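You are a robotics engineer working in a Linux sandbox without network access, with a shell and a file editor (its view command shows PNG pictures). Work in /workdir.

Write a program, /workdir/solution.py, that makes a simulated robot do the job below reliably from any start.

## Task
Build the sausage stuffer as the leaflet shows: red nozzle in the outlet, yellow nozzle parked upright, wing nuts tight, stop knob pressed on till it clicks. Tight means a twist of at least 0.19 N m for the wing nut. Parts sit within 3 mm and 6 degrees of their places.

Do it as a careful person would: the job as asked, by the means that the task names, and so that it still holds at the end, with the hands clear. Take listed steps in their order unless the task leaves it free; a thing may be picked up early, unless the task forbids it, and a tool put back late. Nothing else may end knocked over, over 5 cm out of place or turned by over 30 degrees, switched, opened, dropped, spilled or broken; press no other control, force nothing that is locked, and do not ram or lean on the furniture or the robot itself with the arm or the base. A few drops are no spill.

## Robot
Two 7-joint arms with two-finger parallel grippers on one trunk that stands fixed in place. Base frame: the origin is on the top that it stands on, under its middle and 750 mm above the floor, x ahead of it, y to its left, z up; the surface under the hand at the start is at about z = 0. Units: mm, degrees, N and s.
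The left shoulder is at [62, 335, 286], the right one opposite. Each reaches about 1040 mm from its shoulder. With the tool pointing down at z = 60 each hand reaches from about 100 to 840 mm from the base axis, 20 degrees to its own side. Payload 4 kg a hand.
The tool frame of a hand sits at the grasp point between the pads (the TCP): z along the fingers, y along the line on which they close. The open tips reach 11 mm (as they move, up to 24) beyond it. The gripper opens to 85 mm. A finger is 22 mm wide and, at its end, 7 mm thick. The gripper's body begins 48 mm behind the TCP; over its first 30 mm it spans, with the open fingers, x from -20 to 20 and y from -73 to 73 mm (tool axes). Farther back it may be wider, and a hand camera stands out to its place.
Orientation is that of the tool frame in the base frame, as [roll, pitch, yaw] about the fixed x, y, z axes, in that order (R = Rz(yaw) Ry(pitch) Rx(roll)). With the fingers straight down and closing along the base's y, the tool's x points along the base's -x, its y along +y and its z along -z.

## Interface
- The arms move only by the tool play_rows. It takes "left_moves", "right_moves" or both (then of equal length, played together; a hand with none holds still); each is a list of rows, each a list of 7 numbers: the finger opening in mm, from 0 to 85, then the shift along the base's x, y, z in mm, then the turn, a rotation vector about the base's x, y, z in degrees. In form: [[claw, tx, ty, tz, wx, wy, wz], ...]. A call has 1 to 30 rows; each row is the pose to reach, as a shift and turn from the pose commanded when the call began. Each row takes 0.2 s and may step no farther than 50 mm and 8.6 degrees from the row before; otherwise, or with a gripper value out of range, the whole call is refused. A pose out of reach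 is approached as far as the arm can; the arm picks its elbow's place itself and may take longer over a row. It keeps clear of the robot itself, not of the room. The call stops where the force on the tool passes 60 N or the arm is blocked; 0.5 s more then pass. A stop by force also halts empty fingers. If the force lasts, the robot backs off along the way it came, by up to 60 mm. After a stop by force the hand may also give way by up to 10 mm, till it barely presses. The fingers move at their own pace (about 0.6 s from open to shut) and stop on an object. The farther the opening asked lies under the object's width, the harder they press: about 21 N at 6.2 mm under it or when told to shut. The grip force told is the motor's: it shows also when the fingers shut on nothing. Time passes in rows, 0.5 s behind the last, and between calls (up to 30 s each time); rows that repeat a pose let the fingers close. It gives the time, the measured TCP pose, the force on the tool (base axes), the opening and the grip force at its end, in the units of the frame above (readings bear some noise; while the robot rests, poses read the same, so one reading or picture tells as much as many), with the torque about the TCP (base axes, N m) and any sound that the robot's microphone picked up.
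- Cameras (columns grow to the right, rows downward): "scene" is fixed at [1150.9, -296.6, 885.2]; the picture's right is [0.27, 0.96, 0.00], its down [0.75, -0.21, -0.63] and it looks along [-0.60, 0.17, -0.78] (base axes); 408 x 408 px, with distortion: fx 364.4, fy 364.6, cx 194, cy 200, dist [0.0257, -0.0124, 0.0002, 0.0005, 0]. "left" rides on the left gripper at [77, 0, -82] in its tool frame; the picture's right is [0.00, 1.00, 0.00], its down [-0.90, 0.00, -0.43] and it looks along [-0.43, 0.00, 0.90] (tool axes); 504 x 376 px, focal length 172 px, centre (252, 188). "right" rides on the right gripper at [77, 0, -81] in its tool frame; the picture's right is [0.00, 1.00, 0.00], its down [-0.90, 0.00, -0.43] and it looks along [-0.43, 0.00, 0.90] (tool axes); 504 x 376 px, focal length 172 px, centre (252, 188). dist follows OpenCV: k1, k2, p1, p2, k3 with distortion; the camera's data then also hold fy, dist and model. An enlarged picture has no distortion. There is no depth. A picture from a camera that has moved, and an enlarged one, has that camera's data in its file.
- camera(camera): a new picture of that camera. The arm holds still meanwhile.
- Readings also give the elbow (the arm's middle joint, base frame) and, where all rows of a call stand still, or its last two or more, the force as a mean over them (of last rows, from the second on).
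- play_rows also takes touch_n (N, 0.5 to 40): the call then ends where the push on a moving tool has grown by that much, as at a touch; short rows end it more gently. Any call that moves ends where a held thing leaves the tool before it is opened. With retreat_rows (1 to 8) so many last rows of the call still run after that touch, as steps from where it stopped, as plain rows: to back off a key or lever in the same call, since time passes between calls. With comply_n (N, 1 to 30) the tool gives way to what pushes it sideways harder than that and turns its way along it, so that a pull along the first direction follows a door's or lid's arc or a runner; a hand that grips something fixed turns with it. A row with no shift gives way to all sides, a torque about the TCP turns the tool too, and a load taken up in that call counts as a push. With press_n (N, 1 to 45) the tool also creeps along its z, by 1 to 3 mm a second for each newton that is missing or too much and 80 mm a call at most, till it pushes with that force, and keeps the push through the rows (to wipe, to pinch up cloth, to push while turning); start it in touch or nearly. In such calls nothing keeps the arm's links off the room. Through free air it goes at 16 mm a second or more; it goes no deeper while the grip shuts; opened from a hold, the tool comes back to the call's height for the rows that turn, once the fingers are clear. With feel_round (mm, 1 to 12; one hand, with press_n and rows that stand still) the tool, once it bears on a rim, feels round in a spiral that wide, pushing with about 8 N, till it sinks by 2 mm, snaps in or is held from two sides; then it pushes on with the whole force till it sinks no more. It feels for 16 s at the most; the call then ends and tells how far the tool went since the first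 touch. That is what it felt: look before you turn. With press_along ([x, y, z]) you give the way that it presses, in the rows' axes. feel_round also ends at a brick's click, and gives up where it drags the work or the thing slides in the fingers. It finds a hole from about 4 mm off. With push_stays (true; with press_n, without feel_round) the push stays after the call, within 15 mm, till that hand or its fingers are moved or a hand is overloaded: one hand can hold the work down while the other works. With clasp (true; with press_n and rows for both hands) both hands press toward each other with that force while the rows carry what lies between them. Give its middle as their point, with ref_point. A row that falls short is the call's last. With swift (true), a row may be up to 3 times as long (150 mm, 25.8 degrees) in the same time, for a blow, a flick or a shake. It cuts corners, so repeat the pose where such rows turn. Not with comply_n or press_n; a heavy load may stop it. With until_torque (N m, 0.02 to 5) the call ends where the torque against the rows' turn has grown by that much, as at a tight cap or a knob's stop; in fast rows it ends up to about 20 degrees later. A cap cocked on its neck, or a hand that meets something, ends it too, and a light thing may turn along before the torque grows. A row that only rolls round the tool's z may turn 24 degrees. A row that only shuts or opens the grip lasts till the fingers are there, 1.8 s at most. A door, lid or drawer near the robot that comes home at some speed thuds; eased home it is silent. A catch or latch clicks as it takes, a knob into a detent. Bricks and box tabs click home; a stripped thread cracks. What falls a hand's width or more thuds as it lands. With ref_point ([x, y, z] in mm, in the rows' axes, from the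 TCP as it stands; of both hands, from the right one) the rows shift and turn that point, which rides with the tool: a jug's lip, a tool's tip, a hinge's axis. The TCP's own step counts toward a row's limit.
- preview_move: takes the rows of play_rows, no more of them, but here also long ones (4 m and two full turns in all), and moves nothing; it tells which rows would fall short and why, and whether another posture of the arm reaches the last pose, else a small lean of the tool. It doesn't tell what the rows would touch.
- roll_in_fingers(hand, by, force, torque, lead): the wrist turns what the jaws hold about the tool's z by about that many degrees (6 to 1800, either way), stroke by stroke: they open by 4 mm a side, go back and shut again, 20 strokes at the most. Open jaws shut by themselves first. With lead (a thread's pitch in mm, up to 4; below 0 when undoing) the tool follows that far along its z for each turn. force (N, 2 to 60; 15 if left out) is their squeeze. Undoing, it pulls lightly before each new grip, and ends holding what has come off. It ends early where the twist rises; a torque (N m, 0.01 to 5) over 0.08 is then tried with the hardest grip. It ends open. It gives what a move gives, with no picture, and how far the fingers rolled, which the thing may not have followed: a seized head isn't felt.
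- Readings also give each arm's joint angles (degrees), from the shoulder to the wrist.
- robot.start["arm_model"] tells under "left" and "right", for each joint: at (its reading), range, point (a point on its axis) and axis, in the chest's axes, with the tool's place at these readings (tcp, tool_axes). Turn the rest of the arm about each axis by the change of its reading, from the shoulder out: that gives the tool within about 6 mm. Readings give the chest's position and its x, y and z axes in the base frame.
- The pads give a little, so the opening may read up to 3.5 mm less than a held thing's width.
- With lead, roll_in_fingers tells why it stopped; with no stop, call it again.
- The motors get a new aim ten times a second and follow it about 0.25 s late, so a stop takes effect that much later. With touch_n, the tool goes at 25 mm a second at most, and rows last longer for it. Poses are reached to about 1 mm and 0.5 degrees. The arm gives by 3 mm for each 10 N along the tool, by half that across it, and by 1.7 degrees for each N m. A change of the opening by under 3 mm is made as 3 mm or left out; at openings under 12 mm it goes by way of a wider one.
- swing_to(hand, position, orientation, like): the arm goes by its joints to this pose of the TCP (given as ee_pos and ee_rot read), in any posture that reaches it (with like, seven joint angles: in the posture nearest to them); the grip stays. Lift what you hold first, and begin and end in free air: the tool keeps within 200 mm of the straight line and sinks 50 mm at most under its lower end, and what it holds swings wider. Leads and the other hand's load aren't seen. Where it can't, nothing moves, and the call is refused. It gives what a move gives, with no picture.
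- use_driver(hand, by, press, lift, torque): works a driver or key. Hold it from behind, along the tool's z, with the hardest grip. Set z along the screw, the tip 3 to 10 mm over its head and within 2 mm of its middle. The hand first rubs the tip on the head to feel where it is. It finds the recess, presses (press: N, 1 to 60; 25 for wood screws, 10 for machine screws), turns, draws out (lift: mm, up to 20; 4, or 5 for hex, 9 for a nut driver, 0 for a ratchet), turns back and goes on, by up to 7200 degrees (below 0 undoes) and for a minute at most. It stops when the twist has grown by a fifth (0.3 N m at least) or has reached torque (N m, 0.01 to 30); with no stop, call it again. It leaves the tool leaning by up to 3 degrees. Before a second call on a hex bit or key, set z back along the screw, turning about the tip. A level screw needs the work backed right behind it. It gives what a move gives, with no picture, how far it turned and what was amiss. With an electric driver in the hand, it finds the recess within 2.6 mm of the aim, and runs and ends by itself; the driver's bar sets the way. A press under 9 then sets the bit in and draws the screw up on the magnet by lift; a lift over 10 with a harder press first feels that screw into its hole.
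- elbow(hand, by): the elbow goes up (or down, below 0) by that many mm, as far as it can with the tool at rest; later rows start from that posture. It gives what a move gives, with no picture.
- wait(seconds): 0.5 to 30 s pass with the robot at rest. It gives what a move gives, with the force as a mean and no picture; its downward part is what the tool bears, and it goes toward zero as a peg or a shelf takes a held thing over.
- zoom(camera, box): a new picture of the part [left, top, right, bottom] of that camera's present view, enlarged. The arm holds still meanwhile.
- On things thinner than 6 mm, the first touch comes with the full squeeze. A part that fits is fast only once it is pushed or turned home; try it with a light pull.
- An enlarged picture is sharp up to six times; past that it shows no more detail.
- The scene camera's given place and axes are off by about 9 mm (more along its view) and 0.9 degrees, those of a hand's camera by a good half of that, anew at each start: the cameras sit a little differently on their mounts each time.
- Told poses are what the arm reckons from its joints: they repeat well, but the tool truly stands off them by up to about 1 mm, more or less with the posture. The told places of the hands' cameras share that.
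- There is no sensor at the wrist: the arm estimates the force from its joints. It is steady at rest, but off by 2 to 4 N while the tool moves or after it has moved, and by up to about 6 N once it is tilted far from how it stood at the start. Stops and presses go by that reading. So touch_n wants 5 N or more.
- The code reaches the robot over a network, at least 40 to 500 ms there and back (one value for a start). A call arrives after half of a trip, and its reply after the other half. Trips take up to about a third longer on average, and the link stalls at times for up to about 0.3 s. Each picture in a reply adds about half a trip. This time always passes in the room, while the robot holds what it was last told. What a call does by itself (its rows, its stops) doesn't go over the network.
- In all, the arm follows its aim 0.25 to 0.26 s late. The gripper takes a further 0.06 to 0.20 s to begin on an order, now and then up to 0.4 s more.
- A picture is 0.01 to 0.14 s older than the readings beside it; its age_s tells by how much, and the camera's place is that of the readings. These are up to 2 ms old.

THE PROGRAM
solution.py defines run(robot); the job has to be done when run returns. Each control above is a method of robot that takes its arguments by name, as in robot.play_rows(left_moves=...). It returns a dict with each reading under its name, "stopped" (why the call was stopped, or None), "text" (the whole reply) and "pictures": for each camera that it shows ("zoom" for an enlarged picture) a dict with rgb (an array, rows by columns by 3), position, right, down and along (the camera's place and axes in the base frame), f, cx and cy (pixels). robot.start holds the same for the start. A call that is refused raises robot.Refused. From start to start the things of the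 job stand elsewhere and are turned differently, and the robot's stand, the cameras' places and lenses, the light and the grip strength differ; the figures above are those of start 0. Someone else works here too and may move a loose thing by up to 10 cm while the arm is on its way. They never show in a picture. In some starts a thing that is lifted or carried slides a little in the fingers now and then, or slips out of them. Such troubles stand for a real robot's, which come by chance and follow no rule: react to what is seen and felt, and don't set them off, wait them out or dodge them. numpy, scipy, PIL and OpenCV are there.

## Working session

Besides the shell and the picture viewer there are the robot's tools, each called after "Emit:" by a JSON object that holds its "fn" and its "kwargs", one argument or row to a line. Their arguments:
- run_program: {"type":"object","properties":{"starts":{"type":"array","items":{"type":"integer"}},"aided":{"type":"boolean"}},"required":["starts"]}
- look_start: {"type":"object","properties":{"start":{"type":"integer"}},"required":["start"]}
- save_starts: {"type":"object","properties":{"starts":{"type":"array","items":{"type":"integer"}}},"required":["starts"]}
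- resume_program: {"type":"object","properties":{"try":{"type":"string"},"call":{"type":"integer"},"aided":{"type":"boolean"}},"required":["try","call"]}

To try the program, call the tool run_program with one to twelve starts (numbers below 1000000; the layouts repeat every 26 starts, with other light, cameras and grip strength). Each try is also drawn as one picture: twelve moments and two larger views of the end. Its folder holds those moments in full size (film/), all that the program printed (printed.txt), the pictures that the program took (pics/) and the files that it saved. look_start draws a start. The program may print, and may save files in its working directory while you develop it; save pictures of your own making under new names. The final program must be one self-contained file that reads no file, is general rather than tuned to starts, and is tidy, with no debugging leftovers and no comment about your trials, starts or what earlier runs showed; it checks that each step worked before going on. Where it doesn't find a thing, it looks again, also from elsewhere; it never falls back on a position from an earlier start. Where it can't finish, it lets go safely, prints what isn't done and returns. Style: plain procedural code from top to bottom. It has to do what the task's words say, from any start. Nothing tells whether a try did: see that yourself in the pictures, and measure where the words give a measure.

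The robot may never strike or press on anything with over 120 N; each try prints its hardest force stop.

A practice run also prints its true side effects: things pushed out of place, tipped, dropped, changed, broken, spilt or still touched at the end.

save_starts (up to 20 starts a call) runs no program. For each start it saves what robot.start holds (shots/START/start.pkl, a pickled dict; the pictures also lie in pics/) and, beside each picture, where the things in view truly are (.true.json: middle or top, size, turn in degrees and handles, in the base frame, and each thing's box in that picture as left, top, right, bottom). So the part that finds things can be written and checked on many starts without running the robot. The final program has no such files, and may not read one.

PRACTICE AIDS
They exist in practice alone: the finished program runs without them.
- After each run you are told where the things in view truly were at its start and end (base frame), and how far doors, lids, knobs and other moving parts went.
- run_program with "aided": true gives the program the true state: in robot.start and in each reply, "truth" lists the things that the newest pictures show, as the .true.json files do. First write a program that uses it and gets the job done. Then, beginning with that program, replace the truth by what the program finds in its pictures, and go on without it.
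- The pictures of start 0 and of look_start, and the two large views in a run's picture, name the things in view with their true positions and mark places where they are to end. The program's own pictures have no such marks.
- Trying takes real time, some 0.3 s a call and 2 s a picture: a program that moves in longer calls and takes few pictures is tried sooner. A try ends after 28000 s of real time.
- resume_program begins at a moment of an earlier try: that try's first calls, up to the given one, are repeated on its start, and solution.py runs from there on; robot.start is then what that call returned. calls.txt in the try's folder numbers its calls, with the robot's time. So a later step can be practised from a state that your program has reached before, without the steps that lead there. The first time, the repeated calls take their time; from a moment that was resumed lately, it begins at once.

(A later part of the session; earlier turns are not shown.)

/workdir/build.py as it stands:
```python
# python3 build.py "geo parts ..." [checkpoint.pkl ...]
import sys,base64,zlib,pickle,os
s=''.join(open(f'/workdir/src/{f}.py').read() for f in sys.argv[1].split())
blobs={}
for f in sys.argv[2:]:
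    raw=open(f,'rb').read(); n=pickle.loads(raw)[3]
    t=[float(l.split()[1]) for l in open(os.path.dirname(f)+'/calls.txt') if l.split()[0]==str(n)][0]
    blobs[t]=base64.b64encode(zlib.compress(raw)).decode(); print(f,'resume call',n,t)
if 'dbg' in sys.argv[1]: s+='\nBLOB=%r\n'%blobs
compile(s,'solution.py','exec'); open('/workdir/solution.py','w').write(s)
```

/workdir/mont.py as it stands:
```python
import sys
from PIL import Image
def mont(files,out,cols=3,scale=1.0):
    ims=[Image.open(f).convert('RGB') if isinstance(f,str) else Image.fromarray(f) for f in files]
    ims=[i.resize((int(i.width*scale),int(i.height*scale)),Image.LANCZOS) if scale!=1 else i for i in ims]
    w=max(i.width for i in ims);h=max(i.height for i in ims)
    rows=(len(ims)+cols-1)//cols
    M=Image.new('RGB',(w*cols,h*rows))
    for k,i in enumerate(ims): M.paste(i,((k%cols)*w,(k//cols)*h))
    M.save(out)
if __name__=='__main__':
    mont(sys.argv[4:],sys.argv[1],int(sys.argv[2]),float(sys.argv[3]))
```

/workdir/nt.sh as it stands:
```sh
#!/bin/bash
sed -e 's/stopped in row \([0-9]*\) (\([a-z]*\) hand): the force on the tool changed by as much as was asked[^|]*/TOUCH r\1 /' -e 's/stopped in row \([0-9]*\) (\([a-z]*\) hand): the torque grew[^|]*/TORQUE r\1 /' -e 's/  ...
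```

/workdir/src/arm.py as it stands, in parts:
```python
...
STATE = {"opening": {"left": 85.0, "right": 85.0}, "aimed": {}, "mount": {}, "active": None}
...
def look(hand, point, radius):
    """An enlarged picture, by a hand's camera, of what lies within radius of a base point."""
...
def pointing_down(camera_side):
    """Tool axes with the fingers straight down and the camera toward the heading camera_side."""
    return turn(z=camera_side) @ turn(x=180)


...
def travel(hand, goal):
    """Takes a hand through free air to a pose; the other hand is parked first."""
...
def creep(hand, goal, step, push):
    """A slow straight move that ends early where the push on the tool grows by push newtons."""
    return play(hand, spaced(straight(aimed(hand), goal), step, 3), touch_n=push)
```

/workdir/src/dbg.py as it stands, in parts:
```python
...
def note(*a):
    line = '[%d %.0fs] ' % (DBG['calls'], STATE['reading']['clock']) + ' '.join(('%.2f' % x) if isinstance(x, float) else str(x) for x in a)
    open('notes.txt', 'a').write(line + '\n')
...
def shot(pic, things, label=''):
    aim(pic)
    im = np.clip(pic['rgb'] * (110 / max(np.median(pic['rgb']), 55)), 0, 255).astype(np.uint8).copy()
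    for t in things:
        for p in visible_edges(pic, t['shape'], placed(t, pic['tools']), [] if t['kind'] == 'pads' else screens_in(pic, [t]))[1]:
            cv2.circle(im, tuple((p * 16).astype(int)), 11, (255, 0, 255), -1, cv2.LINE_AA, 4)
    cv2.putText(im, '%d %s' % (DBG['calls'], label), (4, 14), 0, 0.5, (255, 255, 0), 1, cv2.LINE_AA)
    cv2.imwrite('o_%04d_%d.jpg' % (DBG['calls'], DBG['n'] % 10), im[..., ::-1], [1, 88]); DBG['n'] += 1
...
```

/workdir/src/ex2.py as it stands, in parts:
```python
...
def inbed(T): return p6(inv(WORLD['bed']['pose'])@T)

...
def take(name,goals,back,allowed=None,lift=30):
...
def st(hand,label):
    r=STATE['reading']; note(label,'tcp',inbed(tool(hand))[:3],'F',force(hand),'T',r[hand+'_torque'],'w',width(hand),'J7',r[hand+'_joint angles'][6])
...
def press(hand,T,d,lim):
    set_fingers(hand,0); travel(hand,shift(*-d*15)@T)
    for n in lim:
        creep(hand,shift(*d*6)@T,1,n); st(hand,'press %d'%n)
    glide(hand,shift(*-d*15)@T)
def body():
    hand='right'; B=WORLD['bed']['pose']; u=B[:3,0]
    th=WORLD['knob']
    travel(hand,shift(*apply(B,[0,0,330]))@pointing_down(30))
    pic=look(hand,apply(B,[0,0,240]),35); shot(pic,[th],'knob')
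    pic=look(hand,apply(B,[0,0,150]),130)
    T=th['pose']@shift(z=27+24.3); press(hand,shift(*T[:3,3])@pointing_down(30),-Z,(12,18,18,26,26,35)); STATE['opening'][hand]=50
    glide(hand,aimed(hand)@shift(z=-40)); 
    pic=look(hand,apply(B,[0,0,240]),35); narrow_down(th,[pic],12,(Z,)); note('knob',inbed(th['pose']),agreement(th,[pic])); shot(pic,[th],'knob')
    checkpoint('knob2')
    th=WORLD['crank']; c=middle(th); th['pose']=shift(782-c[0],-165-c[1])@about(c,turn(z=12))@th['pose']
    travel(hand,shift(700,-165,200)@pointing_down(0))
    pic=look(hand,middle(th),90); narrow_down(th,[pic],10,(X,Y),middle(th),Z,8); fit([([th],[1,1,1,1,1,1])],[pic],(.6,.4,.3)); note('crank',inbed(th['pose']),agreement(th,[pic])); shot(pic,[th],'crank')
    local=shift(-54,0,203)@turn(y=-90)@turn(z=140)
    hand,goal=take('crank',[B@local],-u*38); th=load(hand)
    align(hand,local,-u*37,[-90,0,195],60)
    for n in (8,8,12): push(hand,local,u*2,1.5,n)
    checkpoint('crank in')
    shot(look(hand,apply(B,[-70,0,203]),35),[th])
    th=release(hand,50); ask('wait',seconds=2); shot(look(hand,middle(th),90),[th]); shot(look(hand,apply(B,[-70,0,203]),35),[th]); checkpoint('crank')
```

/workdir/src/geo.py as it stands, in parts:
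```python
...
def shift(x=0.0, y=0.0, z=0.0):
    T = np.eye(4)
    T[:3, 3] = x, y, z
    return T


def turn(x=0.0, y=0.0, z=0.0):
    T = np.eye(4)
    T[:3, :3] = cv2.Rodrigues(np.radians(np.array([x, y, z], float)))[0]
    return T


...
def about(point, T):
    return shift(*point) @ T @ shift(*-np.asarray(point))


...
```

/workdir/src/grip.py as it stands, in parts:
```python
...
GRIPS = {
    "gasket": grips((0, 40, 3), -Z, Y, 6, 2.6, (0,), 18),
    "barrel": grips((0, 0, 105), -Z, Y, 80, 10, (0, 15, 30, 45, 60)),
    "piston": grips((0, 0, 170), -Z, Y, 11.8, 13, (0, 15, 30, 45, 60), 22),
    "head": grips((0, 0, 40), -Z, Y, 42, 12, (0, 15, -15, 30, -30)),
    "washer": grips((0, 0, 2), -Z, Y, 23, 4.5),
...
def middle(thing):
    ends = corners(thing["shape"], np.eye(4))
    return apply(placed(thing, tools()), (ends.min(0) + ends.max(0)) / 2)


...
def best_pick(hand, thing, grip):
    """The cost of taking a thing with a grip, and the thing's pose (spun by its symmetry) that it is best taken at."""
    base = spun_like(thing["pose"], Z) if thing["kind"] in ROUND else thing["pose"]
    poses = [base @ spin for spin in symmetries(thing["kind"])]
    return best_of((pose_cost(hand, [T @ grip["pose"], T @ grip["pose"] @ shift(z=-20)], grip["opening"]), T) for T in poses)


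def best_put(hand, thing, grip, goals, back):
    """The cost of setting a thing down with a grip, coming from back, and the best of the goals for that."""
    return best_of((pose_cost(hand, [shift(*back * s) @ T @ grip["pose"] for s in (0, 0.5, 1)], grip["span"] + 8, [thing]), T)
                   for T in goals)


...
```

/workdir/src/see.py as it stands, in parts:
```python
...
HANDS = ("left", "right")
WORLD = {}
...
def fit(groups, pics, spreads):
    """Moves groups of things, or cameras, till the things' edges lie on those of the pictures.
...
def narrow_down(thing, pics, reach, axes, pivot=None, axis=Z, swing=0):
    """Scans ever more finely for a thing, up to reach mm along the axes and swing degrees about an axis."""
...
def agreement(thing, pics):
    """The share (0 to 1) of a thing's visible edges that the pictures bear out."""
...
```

Emit:
{"fn": "resume_program", "kwargs": {
  "try": "013_start20",
  "call": 305
}}

```text
start 20: the program ran to its end; ended at 691 s after 16 calls; force stops 0; side effects: none; picture: runs/015_start20/film.png
truly, at the start (base frame, mm): barrel gasket middle [755.0, -295.0, 23.0], turned 135.0 degrees; stuffer barrel middle [656.0, -227.0, 72.0], turned 168.0 degrees; stuffer piston middle [661.0, -371.0, 104.0], turned 135.0 degrees; gear head middle [166.0, 153.0, 38.0], turned -153.0 degrees; thick washer middle [668.0, -32.0, 22.0], turned 135.0 degrees; thick washer middle [629.0, 7.0, 22.0], turned 135.0 degrees; stuffer crank middle [732.0, -137.0, 25.0], turned 135.0 degrees; wide nozzle middle [338.0, 278.0, 34.0], turned 169.0 degrees; thin nozzle middle [292.0, 64.0, 70.0], turned 17.0 degrees; nozzle fork middle [503.0, 133.0, 47.0], turned 135.0 degrees; wing nut middle [539.0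, 83.0, 23.0], turned 36.0 degrees; wing nut middle [318.0, 122.0, 23.0], turned 131.0 degrees; stop knob middle [506.0, -247.0, 26.0], turned -13.0 degrees; sausage stuffer leaflet middle [438.0, -396.0, 133.0], turned 133.0 degrees; stuffer bed middle [445.0, -49.0, 113.0], turned 135.0 degrees; stuffer board middle [484.0, -25.0, 16.0], turned 135.0 degrees
truly, at the end (base frame, mm): barrel gasket middle [460.0, -65.0, 65.0], turned -135.0 degrees; stuffer barrel middle [460.0, -62.0, 128.0], turned 135.0 degrees; gear head middle [474.0, -77.0, 208.0], turned 135.0 degrees; thick washer middle [506.0, -16.0, 200.0], turned -158.0 degrees; stuffer crank middle [732.0, -137.0, 25.0], turned 135.0 degrees; wide nozzle middle [338.0, 278.0, 34.0], turned -138.0 degrees; thin nozzle middle [292.0, 64.0, 70.0], turned 17.0 degrees; nozzle fork middle [503.0, 133.0, 47.0], turned 135.0 degrees; wing nut middle [507.0, -16.0, 212.0], turned 91.0 degrees; stuffer bed middle [445.0, -48.0, 113.0], turned 135.0 degrees; stuffer board middle [484.0, -24.0, 16.0], turned 135.0 degrees; sausage stuffer leaflet middle [438.0, -396.0, 133.0], turned 133.0 degrees
^^^^^^^^^^^^^^^^^^^^^^^^
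  File "solution.py", line 1029, in take
    thing=WORLD[name]; plan=choose(thing,goals,back,allowed); hand,grip=plan['hand'],plan['grip']
                                                                        ~~~~^^^^^^^^
TypeError: 'NoneType' object is not subscriptable
```

```bash
cd /workdir && ./nt.sh runs/015_start20/notes.txt; python3 mont.py /tmp/a.png 3 1 runs/015_start20/o_*.jpg
```

```text
[311 679s] press 12 tcp [ 1.7 -2.04 286.55] F [-5.1 2.4 9.3] T [-0.5, -0.87, 0.21] w 0.00 J7 -16.50
[312 680s] press 18 tcp [ 1.77 -2.11 286.55] F [-5.1 2.1 9.4] T [-0.48, -0.9, 0.22] w 0.00 J7 -16.50
[313 681s] press 18 tcp [ 1.77 -2.11 286.55] F [-5.1 2.1 9.4] T [-0.49, -0.89, 0.21] w 0.00 J7 -16.50
[314 682s] press 26 tcp [ 1.77 -2.11 286.55] F [-5.1 2.1 9.3] T [-0.48, -0.91, 0.21] w 0.00 J7 -16.50
[315 683s] press 26 tcp [ 1.7 -2.18 286.55] F [-5. 2.2 9.3] T [-0.49, -0.9, 0.21] w 0.00 J7 -16.50
[316 684s] press 35 tcp [ 1.7 -2.18 286.55] F [-5. 2.2 9.3] T [-0.5, -0.9, 0.2] w 0.00 J7 -16.50
[319 687s] knob [ 1.93 -1.64 237.32 -0.01 -0.19 150.26] 0.43
[319 687s] checkpoint knob2 cpu 1
[321 690s] crank [-249.42 -199.66 11.67 -68.85 -69.93 69.7 ] 0.05
[321 690s] Traceback (most recent call last):
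 File "solution.py", line 1088, in run
 body()
 ~~~~^^
 File "solution.py", line 1156, in body
 hand,goal=take('crank',[B@local],-u*38); th=load(hand)
 ~~~~^^^^^^^^^^^^^^^^^^^^^^^^^
 File "solution.py", line 1029, in take
 thing=WORLD[name]; plan=choose(thing,goals,back,allowed); hand,grip=plan['hand'],plan['grip']
 ~~~~^^^^^^^^
TypeError: 'NoneType' object is not subscriptable
```

View /tmp/a.png

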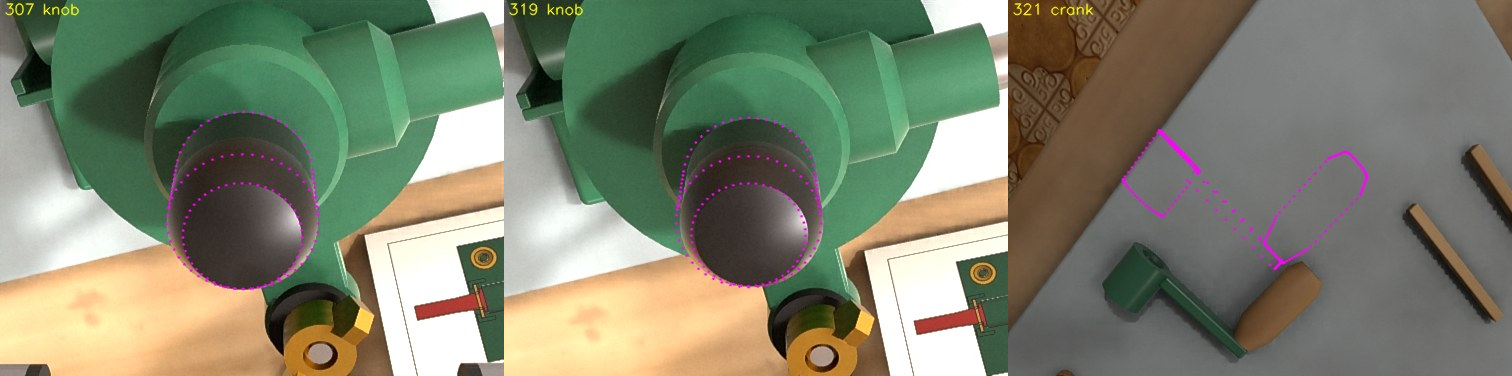

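```bash
cd /workdir && python3 - <<'E'
s=open('src/ex2.py').read()
s=s.replace("creep(hand,shift(*d*6)@T,1,n); st(hand,'press %d'%n)","creep(hand,shift(*d*28)@T,2,n); st(hand,'press %d'%n); note(STATE['reading']['text'][-250:] if n==18 else '')")
s=s.replace("(12,18,18,26,26,35)","(12,18,26,35)")
s=s.replace("; c=middle(th); th['pose']=shift(782-c[0],-165-c[1])@about(c,turn(z=12))@th['pose']","")
s=s.replace("""    pic=look(hand,middle(th),90); narrow_down(th,[pic],10,(X,Y),middle(th),Z,8);""","""    travel(hand,shift(*middle(th)+[-50,0,90])@pointing_down(0)); pic=look(hand,middle(th),150); narrow_down(th,[pic],80,(X,Y),middle(th),Z,20);""")
s=s.replace("""    hand,goal=take('crank',[B@local],-u*38)""","""    note([(h,best_pick(h,th,g) is not None,best_put(h,th,g,[B@local],-u*38) is not None) for g in GRIPS['crank'] for h in HANDS])
    hand,goal=take('crank',[B@local],-u*38)""")
open('src/ex2.py','w').write(s)
E
python3 build.py "geo parts see arm grip dbg ex2" runs/013_start20/cp_knob.pkl
```

```text
runs/013_start20/cp_knob.pkl resume call 305 668.1
```

Emit:
{"fn": "resume_program", "kwargs": {
  "try": "013_start20",
  "call": 305
}}

```text
start 20: the program ran to its end; ended at 731 s after 38 calls; force stops 0; side effects: none; picture: runs/016_start20/film.png
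truly, at the start (base frame, mm): barrel gasket middle [755.0, -295.0, 23.0], turned 135.0 degrees; stuffer barrel middle [656.0, -227.0, 72.0], turned 168.0 degrees; stuffer piston middle [661.0, -371.0, 104.0], turned 135.0 degrees; gear head middle [166.0, 153.0, 38.0], turned -153.0 degrees; thick washer middle [668.0, -32.0, 22.0], turned 135.0 degrees; thick washer middle [629.0, 7.0, 22.0], turned 135.0 degrees; stuffer crank middle [732.0, -137.0, 25.0], turned 135.0 degrees; wide nozzle middle [338.0, 278.0, 34.0], turned 169.0 degrees; thin nozzle middle [292.0, 64.0, 70.0], turned 17.0 degrees; nozzle fork middle [503.0, 133.0, 47.0], turned 135.0 degrees; wing nut middle [539.0, 83.0, 23.0], turned 36.0 degrees; wing nut middle [318.0, 122.0, 23.0], turned 131.0 degrees; stop knob middle [506.0, -247.0, 26.0], turned -13.0 degrees; sausage stuffer leaflet middle [438.0, -396.0, 133.0], turned 133.0 degrees; stuffer bed middle [445.0, -49.0, 113.0], turned 135.0 degrees; stuffer board middle [484.0, -25.0, 16.0], turned 135.0 degrees
truly, at the end (base frame, mm): barrel gasket middle [460.0, -65.0, 65.0], turned -135.0 degrees; stuffer barrel middle [460.0, -62.0, 128.0], turned 135.0 degrees; stuffer piston middle [460.0, -62.0, 167.0], turned 120.0 degrees; gear head middle [474.0, -77.0, 208.0], turned 135.0 degrees; thick washer middle [413.0, -109.0, 200.0], turned -135.0 degrees; thick washer middle [506.0, -15.0, 200.0], turned -158.0 degrees; stuffer crank middle [782.0, -166.0, 25.0], turned 145.0 degrees; wide nozzle middle [338.0, 278.0, 34.0], turned -138.0 degrees; thin nozzle middle [292.0, 64.0, 70.0], turned 17.0 degrees; nozzle fork middle [503.0, 133.0, 47.0], turned 135.0 degrees; wing nut middle [413.0, -110.0, 213.0], turned 87.0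 degrees; wing nut middle [507.0, -16.0, 212.0], turned 92.0 degrees; stop knob middle [460.0, -62.0, 261.0], turned 69.0 degrees; stuffer bed middle [445.0, -48.0, 113.0], turned 135.0 degrees; sausage stuffer leaflet middle [438.0, -396.0, 133.0], turned 133.0 degrees; stuffer board middle [484.0, -24.0, 16.0], turned 135.0 degrees
in row 8 (right hand): the force on the tool changed by as much as was asked; the commanded pose now lies on the row's line, as far along as the tool got
[337 724s] push False at [-34.66   0.29   0.39] df [-0.2  0.  -0.1] w 0.00
[337 724s] checkpoint crank in cpu 2
[343 731s] checkpoint crank cpu 3
```

```bash
cd /workdir && ./nt.sh runs/016_start20/notes.txt; python3 mont.py /tmp/a.png 4 0.75 runs/016_start20/o_*.jpg
```

```text
[311 677s] play_rows TOUCH r13 
[311 677s] press 12 tcp [ 1.77 -2.25 286.85] F [-4.6 0.6 0.8] T [-0.24, -0.84, 0.16] w 0.00 J7 -16.40
[311 677s] 
[312 679s] play_rows heard: snap | TOUCH r7 
[312 679s] press 18 tcp [ 1.56 -1.76 285.56] F [-4.3 0.8 2. ] T [-0.18, -0.83, 0.12] w 0.00 J7 -16.40
[312 679s] -0.0, 286.0]
chest axes: [[1.0, 0.0, 0.0], [0.0, 1.0, 0.0], [0.0, 0.0, 1.0]]
heard: snap
TOUCH r7 
[313 682s] play_rows TOUCH r11 
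[313 682s] press 26 tcp [ 1.7 -1.76 285.56] F [-2.1 2.2 0.4] T [-0.32, -0.34, 0.23] w 0.00 J7 -16.50
[313 682s] 
[314 686s] play_rows TOUCH r13 
[314 686s] press 35 tcp [ 1.07 -2.4 285.55] F [-1.1 1. 2. ] T [-0.09, -0.42, 0.23] w 0.00 J7 -16.60
[314 686s] 
[317 689s] knob [ 1.93 -1.63 235.77 -0.01 -0.19 150.26] 0.64
[317 689s] checkpoint knob2 cpu 0
[320 694s] crank [-197.82 -176.01 11.25 -69.19 -69.17 69.5 ] 0.79
[320 694s] [('left', False, True), ('right', True, True), ('left', False, False), ('right', True, True), ('left', False, False), ('right', False, False), ('left', False, False), ('right', False, False)]
[322 698s] hover crank moved [ 5.87 -0.9 -0.07] [ 0.03 -0. -5.41] agr 0.03 bed [-202.58 -179.55 11.17 -71.68 -65.16 65.51]
[325 701s] at crank moved [ 5.16 -0.56 -0.16] [-0. 0.02 -4.13] agr 0.05 bed [-206.61 -182.83 11. -73.44 -62.1 62.42]
[326 703s] off [-1.23 -0.19 -0.02 0.14 0.14 0.18]
[327 705s] width 0.00 25.20 [-4.2 1.5 -0.4]
[329 708s] lifted 0.00 [-1.3 1.6 -0.7]
[331 714s] align crank inhand [ 0.93 -0.41 0.16] [-0.2 2.43 0.22] bed [-0.04 -0.03 -0.43 0.03 -0.01 0.03] agr 0.09 0.60
[332 716s] off [ 0.6 -0.44 -0.45 0.01 -0.05 -0.23]
[333 716s] align crank inhand [ 0.5 -0.26 0.52] [-0.01 1.41 0.53] bed [-0.16 -0.16 -0.23 -0. 0.02 0.12] agr 0.08 0.62
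[334 717s] off [ 0.78 -0.78 -0.45 -0.23 0.35 0.13]
[335 720s] play_rows TOUCH r7 
[335 720s] push False at [-34.59 -0.19 -0.12] df [ 2. 1. -1.7] w 0.00
[336 722s] play_rows TOUCH r6 
[336 722s] push False at [-34.53 -0.55 0.54] df [ 0.2 -2. -0.8] w 0.00
[337 724s] play_rows TOUCH r8 
[337 724s] push False at [-34.66 0.29 0.39] df [-0.2 0. -0.1] w 0.00
[337 724s] checkpoint crank in cpu 2
[343 731s] checkpoint crank cpu 3
```

View /tmp/a.png

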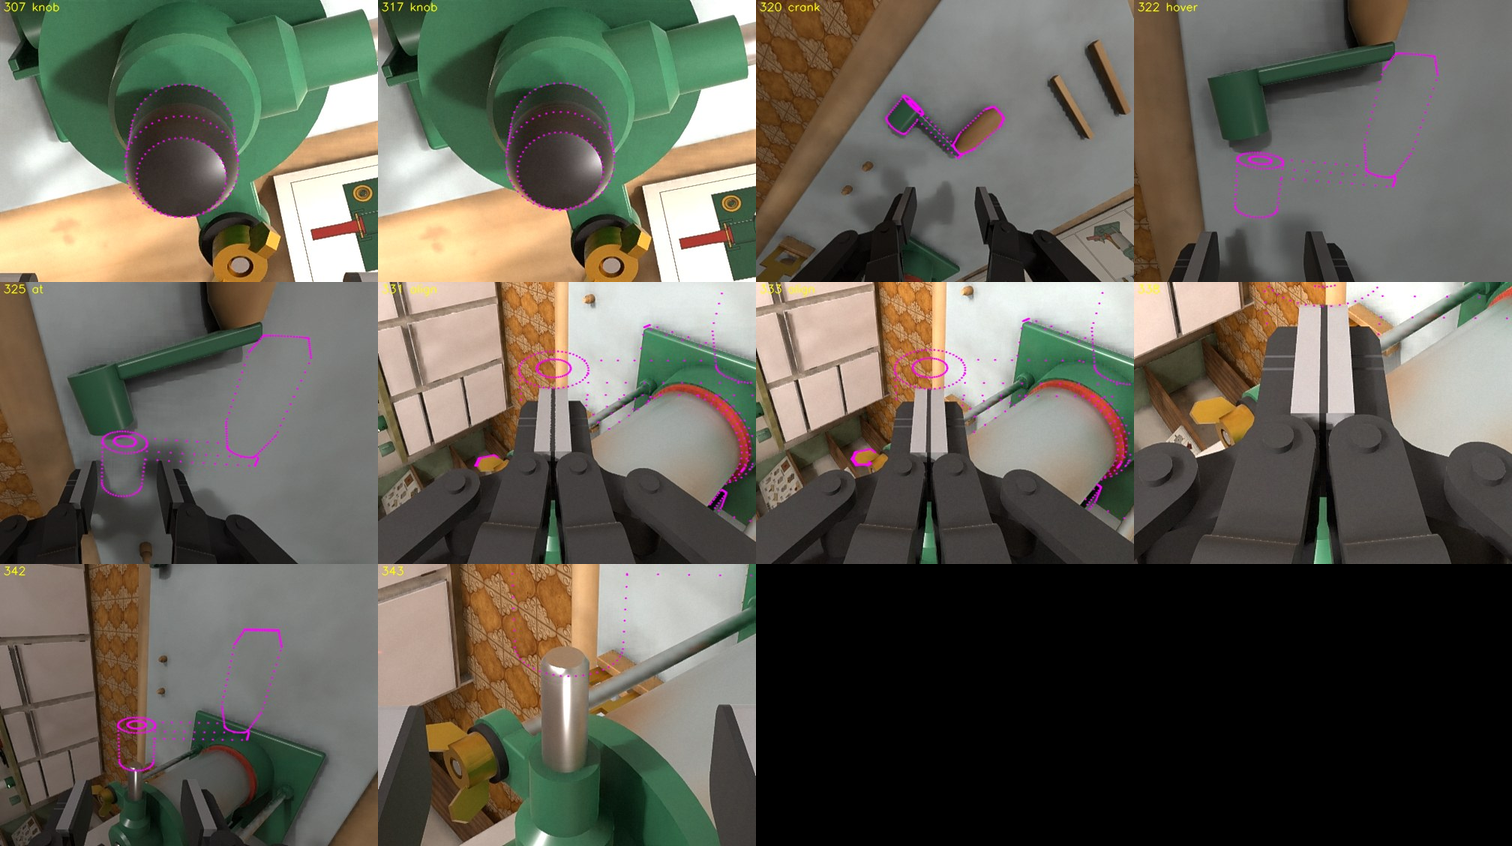

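```bash
cd /workdir
python3 - <<'E'
s=open('src/ex2.py').read()
i=s.index("    th=WORLD['knob']\n"); j=s.index("    local=shift(-54,0,203)")
s=s[:i]+"""    STATE['aimed']={}; th=WORLD['crank']; c=middle(th); th['pose']=shift(782-c[0],-166-c[1])@about(c,turn(z=10))@th['pose']
    pic=look(hand,middle(th),70); narrow_down(th,[pic],8,(X,Y),middle(th),Z,8); fit([([th],[1,1,1,1,1,1])],[pic],(.6,.4,.3)); note('crank',inbed(th['pose']),agreement(th,[pic])); shot(pic,[th],'crank')
"""+s[j:]
open('src/ex2.py','w').write(s)
E
python3 build.py "geo parts see arm grip dbg ex2" runs/016_start20/cp_knob2.pkl; grep -n "^32[0-3] " runs/016_start20/calls.txt | cut -c1-100
```

```text
runs/016_start20/cp_knob2.pkl resume call 317 689.0
320:320 694.1 s zoom
321:321 697.6 s play_rows
322:322 697.8 s zoom
323:323 699.8 s play_rows
```

Emit:
{"fn": "resume_program", "kwargs": {
  "try": "016_start20",
  "call": 321
}}

```text
start 20: the program ran to its end; ended at 698 s after 1 calls; force stops 0; side effects: none; picture: runs/017_start20/film.png
truly, at the start (base frame, mm): barrel gasket middle [755.0, -295.0, 23.0], turned 135.0 degrees; stuffer barrel middle [656.0, -227.0, 72.0], turned 168.0 degrees; stuffer piston middle [661.0, -371.0, 104.0], turned 135.0 degrees; gear head middle [166.0, 153.0, 38.0], turned -153.0 degrees; thick washer middle [668.0, -32.0, 22.0], turned 135.0 degrees; thick washer middle [629.0, 7.0, 22.0], turned 135.0 degrees; stuffer crank middle [732.0, -137.0, 25.0], turned 135.0 degrees; wide nozzle middle [338.0, 278.0, 34.0], turned 169.0 degrees; thin nozzle middle [292.0, 64.0, 70.0], turned 17.0 degrees; nozzle fork middle [503.0, 133.0, 47.0], turned 135.0 degrees; wing nut middle [539.0, 83.0, 23.0], turned 36.0 degrees; wing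 nut middle [318.0, 122.0, 23.0], turned 131.0 degrees; stop knob middle [506.0, -247.0, 26.0], turned -13.0 degrees; sausage stuffer leaflet middle [438.0, -396.0, 133.0], turned 133.0 degrees; stuffer bed middle [445.0, -49.0, 113.0], turned 135.0 degrees; stuffer board middle [484.0, -25.0, 16.0], turned 135.0 degrees
truly, at the end (base frame, mm): barrel gasket middle [460.0, -65.0, 65.0], turned -135.0 degrees; stuffer barrel middle [460.0, -62.0, 128.0], turned 135.0 degrees; gear head middle [474.0, -77.0, 208.0], turned 135.0 degrees; thick washer middle [413.0, -109.0, 200.0], turned -135.0 degrees; stuffer crank middle [782.0, -166.0, 25.0], turned 145.0 degrees; wide nozzle middle [338.0, 278.0, 34.0], turned -138.0 degrees; thin nozzle middle [292.0, 64.0, 70.0], turned 17.0 degrees; nozzle fork middle [503.0, 133.0, 47.0], turned 135.0 degrees; wing nut middle [413.0, -110.0, 213.0], turned 87.0 degrees; stuffer board middle [484.0, -24.0, 16.0], turned 135.0 degrees; stuffer bed middle [445.0, -48.0, 113.0], turned 135.0 degrees; sausage stuffer leaflet middle [438.0, -396.0, 133.0], turned 133.0 degrees
^^^^^^^^^^^^^^^^^^^^^^^^
  File "solution.py", line 1029, in take
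    thing=WORLD[name]; plan=choose(thing,goals,back,allowed); hand,grip=plan['hand'],plan['grip']
                                                                        ~~~~^^^^^^^^
TypeError: 'NoneType' object is not subscriptable
```

```bash
cd /workdir && ./nt.sh runs/013_start20/notes.txt | sed -n '/checkpoint both/,/checkpoint tight/p' | cut -c1-150 | grep -v "^\[[0-9 s]*\] play_rows" | sed -e 's/tcp \[[^]]*\]//' -e 's/ F \[[^]]*\]//' | head -90; cat tr.py
```

```text
[250 554s] checkpoint both cpu 4
[252 559s] over nut [ 0.36 65.47 190.6 0.09 0.02 82.57] agr 0.76 rel 84.36
[254 572s] stroke -136 t0 0.07  T [-0.25, -0.37, 0.3] w 17.30 J7 -53.00
[255 573s] rest  T [-0.26, -0.41, 0.3] w 17.30 J7 -53.00
[256 573s] nut [ 0.06 65.14 190.03 0.1 0.15 -26.37] agr 0.65 rel 152.00
[257 575s] open  T [-0.24, -0.28, 0.29] w 44.00 J7 -53.40
[259 577s] head head moved [ 0.22 1.67 -0.04] [-0.16 0.21 -0.16] agr 0.59 bed [ 1.22 -0.95 169.57 0.25 0.05 -0.02]
[261 582s] over nut [ 0.41 -66.57 189.94 0.22 -0.17 136.53] agr 0.75 rel 33.79
[263 589s] stroke -30 t0 0.16  T [-0.21, -0.19, 0.52] w 17.30 J7 83.10
[264 591s] rest  T [-0.31, 0.0, 0.47] w 17.30 J7 82.90
[265 591s] nut [ 0.46 -66.36 189.53 0.44 -0.15 136.33] agr 0.76 rel 149.29
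[266 593s] open  T [-0.17, -0.14, -0.03] w 44.50 J7 82.20
[268 595s] head head moved [ 0.24 -0.99 -0.28] [-0.06 -0.05 -0.01] agr 0.62 bed [ 0.35 -0.42 169.29 0.26 0.12 -0.04]
[270 601s] over nut [ 0.33 65.45 190.18 0.14 0.13 -26.47] agr 0.71 rel -166.61
[272 607s] stroke -49 t0 0.14  T [-0.19, -0.67, 0.26] w 17.30 J7 -73.50
[273 609s] rest  T [-0.19, -0.67, 0.33] w 17.30 J7 -73.40
[274 609s] nut [ 0.25 65.1 190.05 0.18 0.23 -47.96] agr 0.67 rel 151.59
[275 611s] open  T [-0.18, -0.66, 0.18] w 44.00 J7 -73.40
[277 613s] head head moved [-0.21 1.11 0.24] [0.06 0.03 0.03] agr 0.65 bed [ 1.29 -1.05 169.53 0.24 0.06 -0.01]
[277 613s] checkpoint tight cpu 7
import json,numpy as np,pickle
def truth(s):
    T={}
    for c in ['scene','left','right']:
        for t in json.load(open(f'shots/{s}/pics/000_{c}.true.json'))['things']:
            T[(t['name'],tuple(t['centre']))]=t
    return list(T.values())
```

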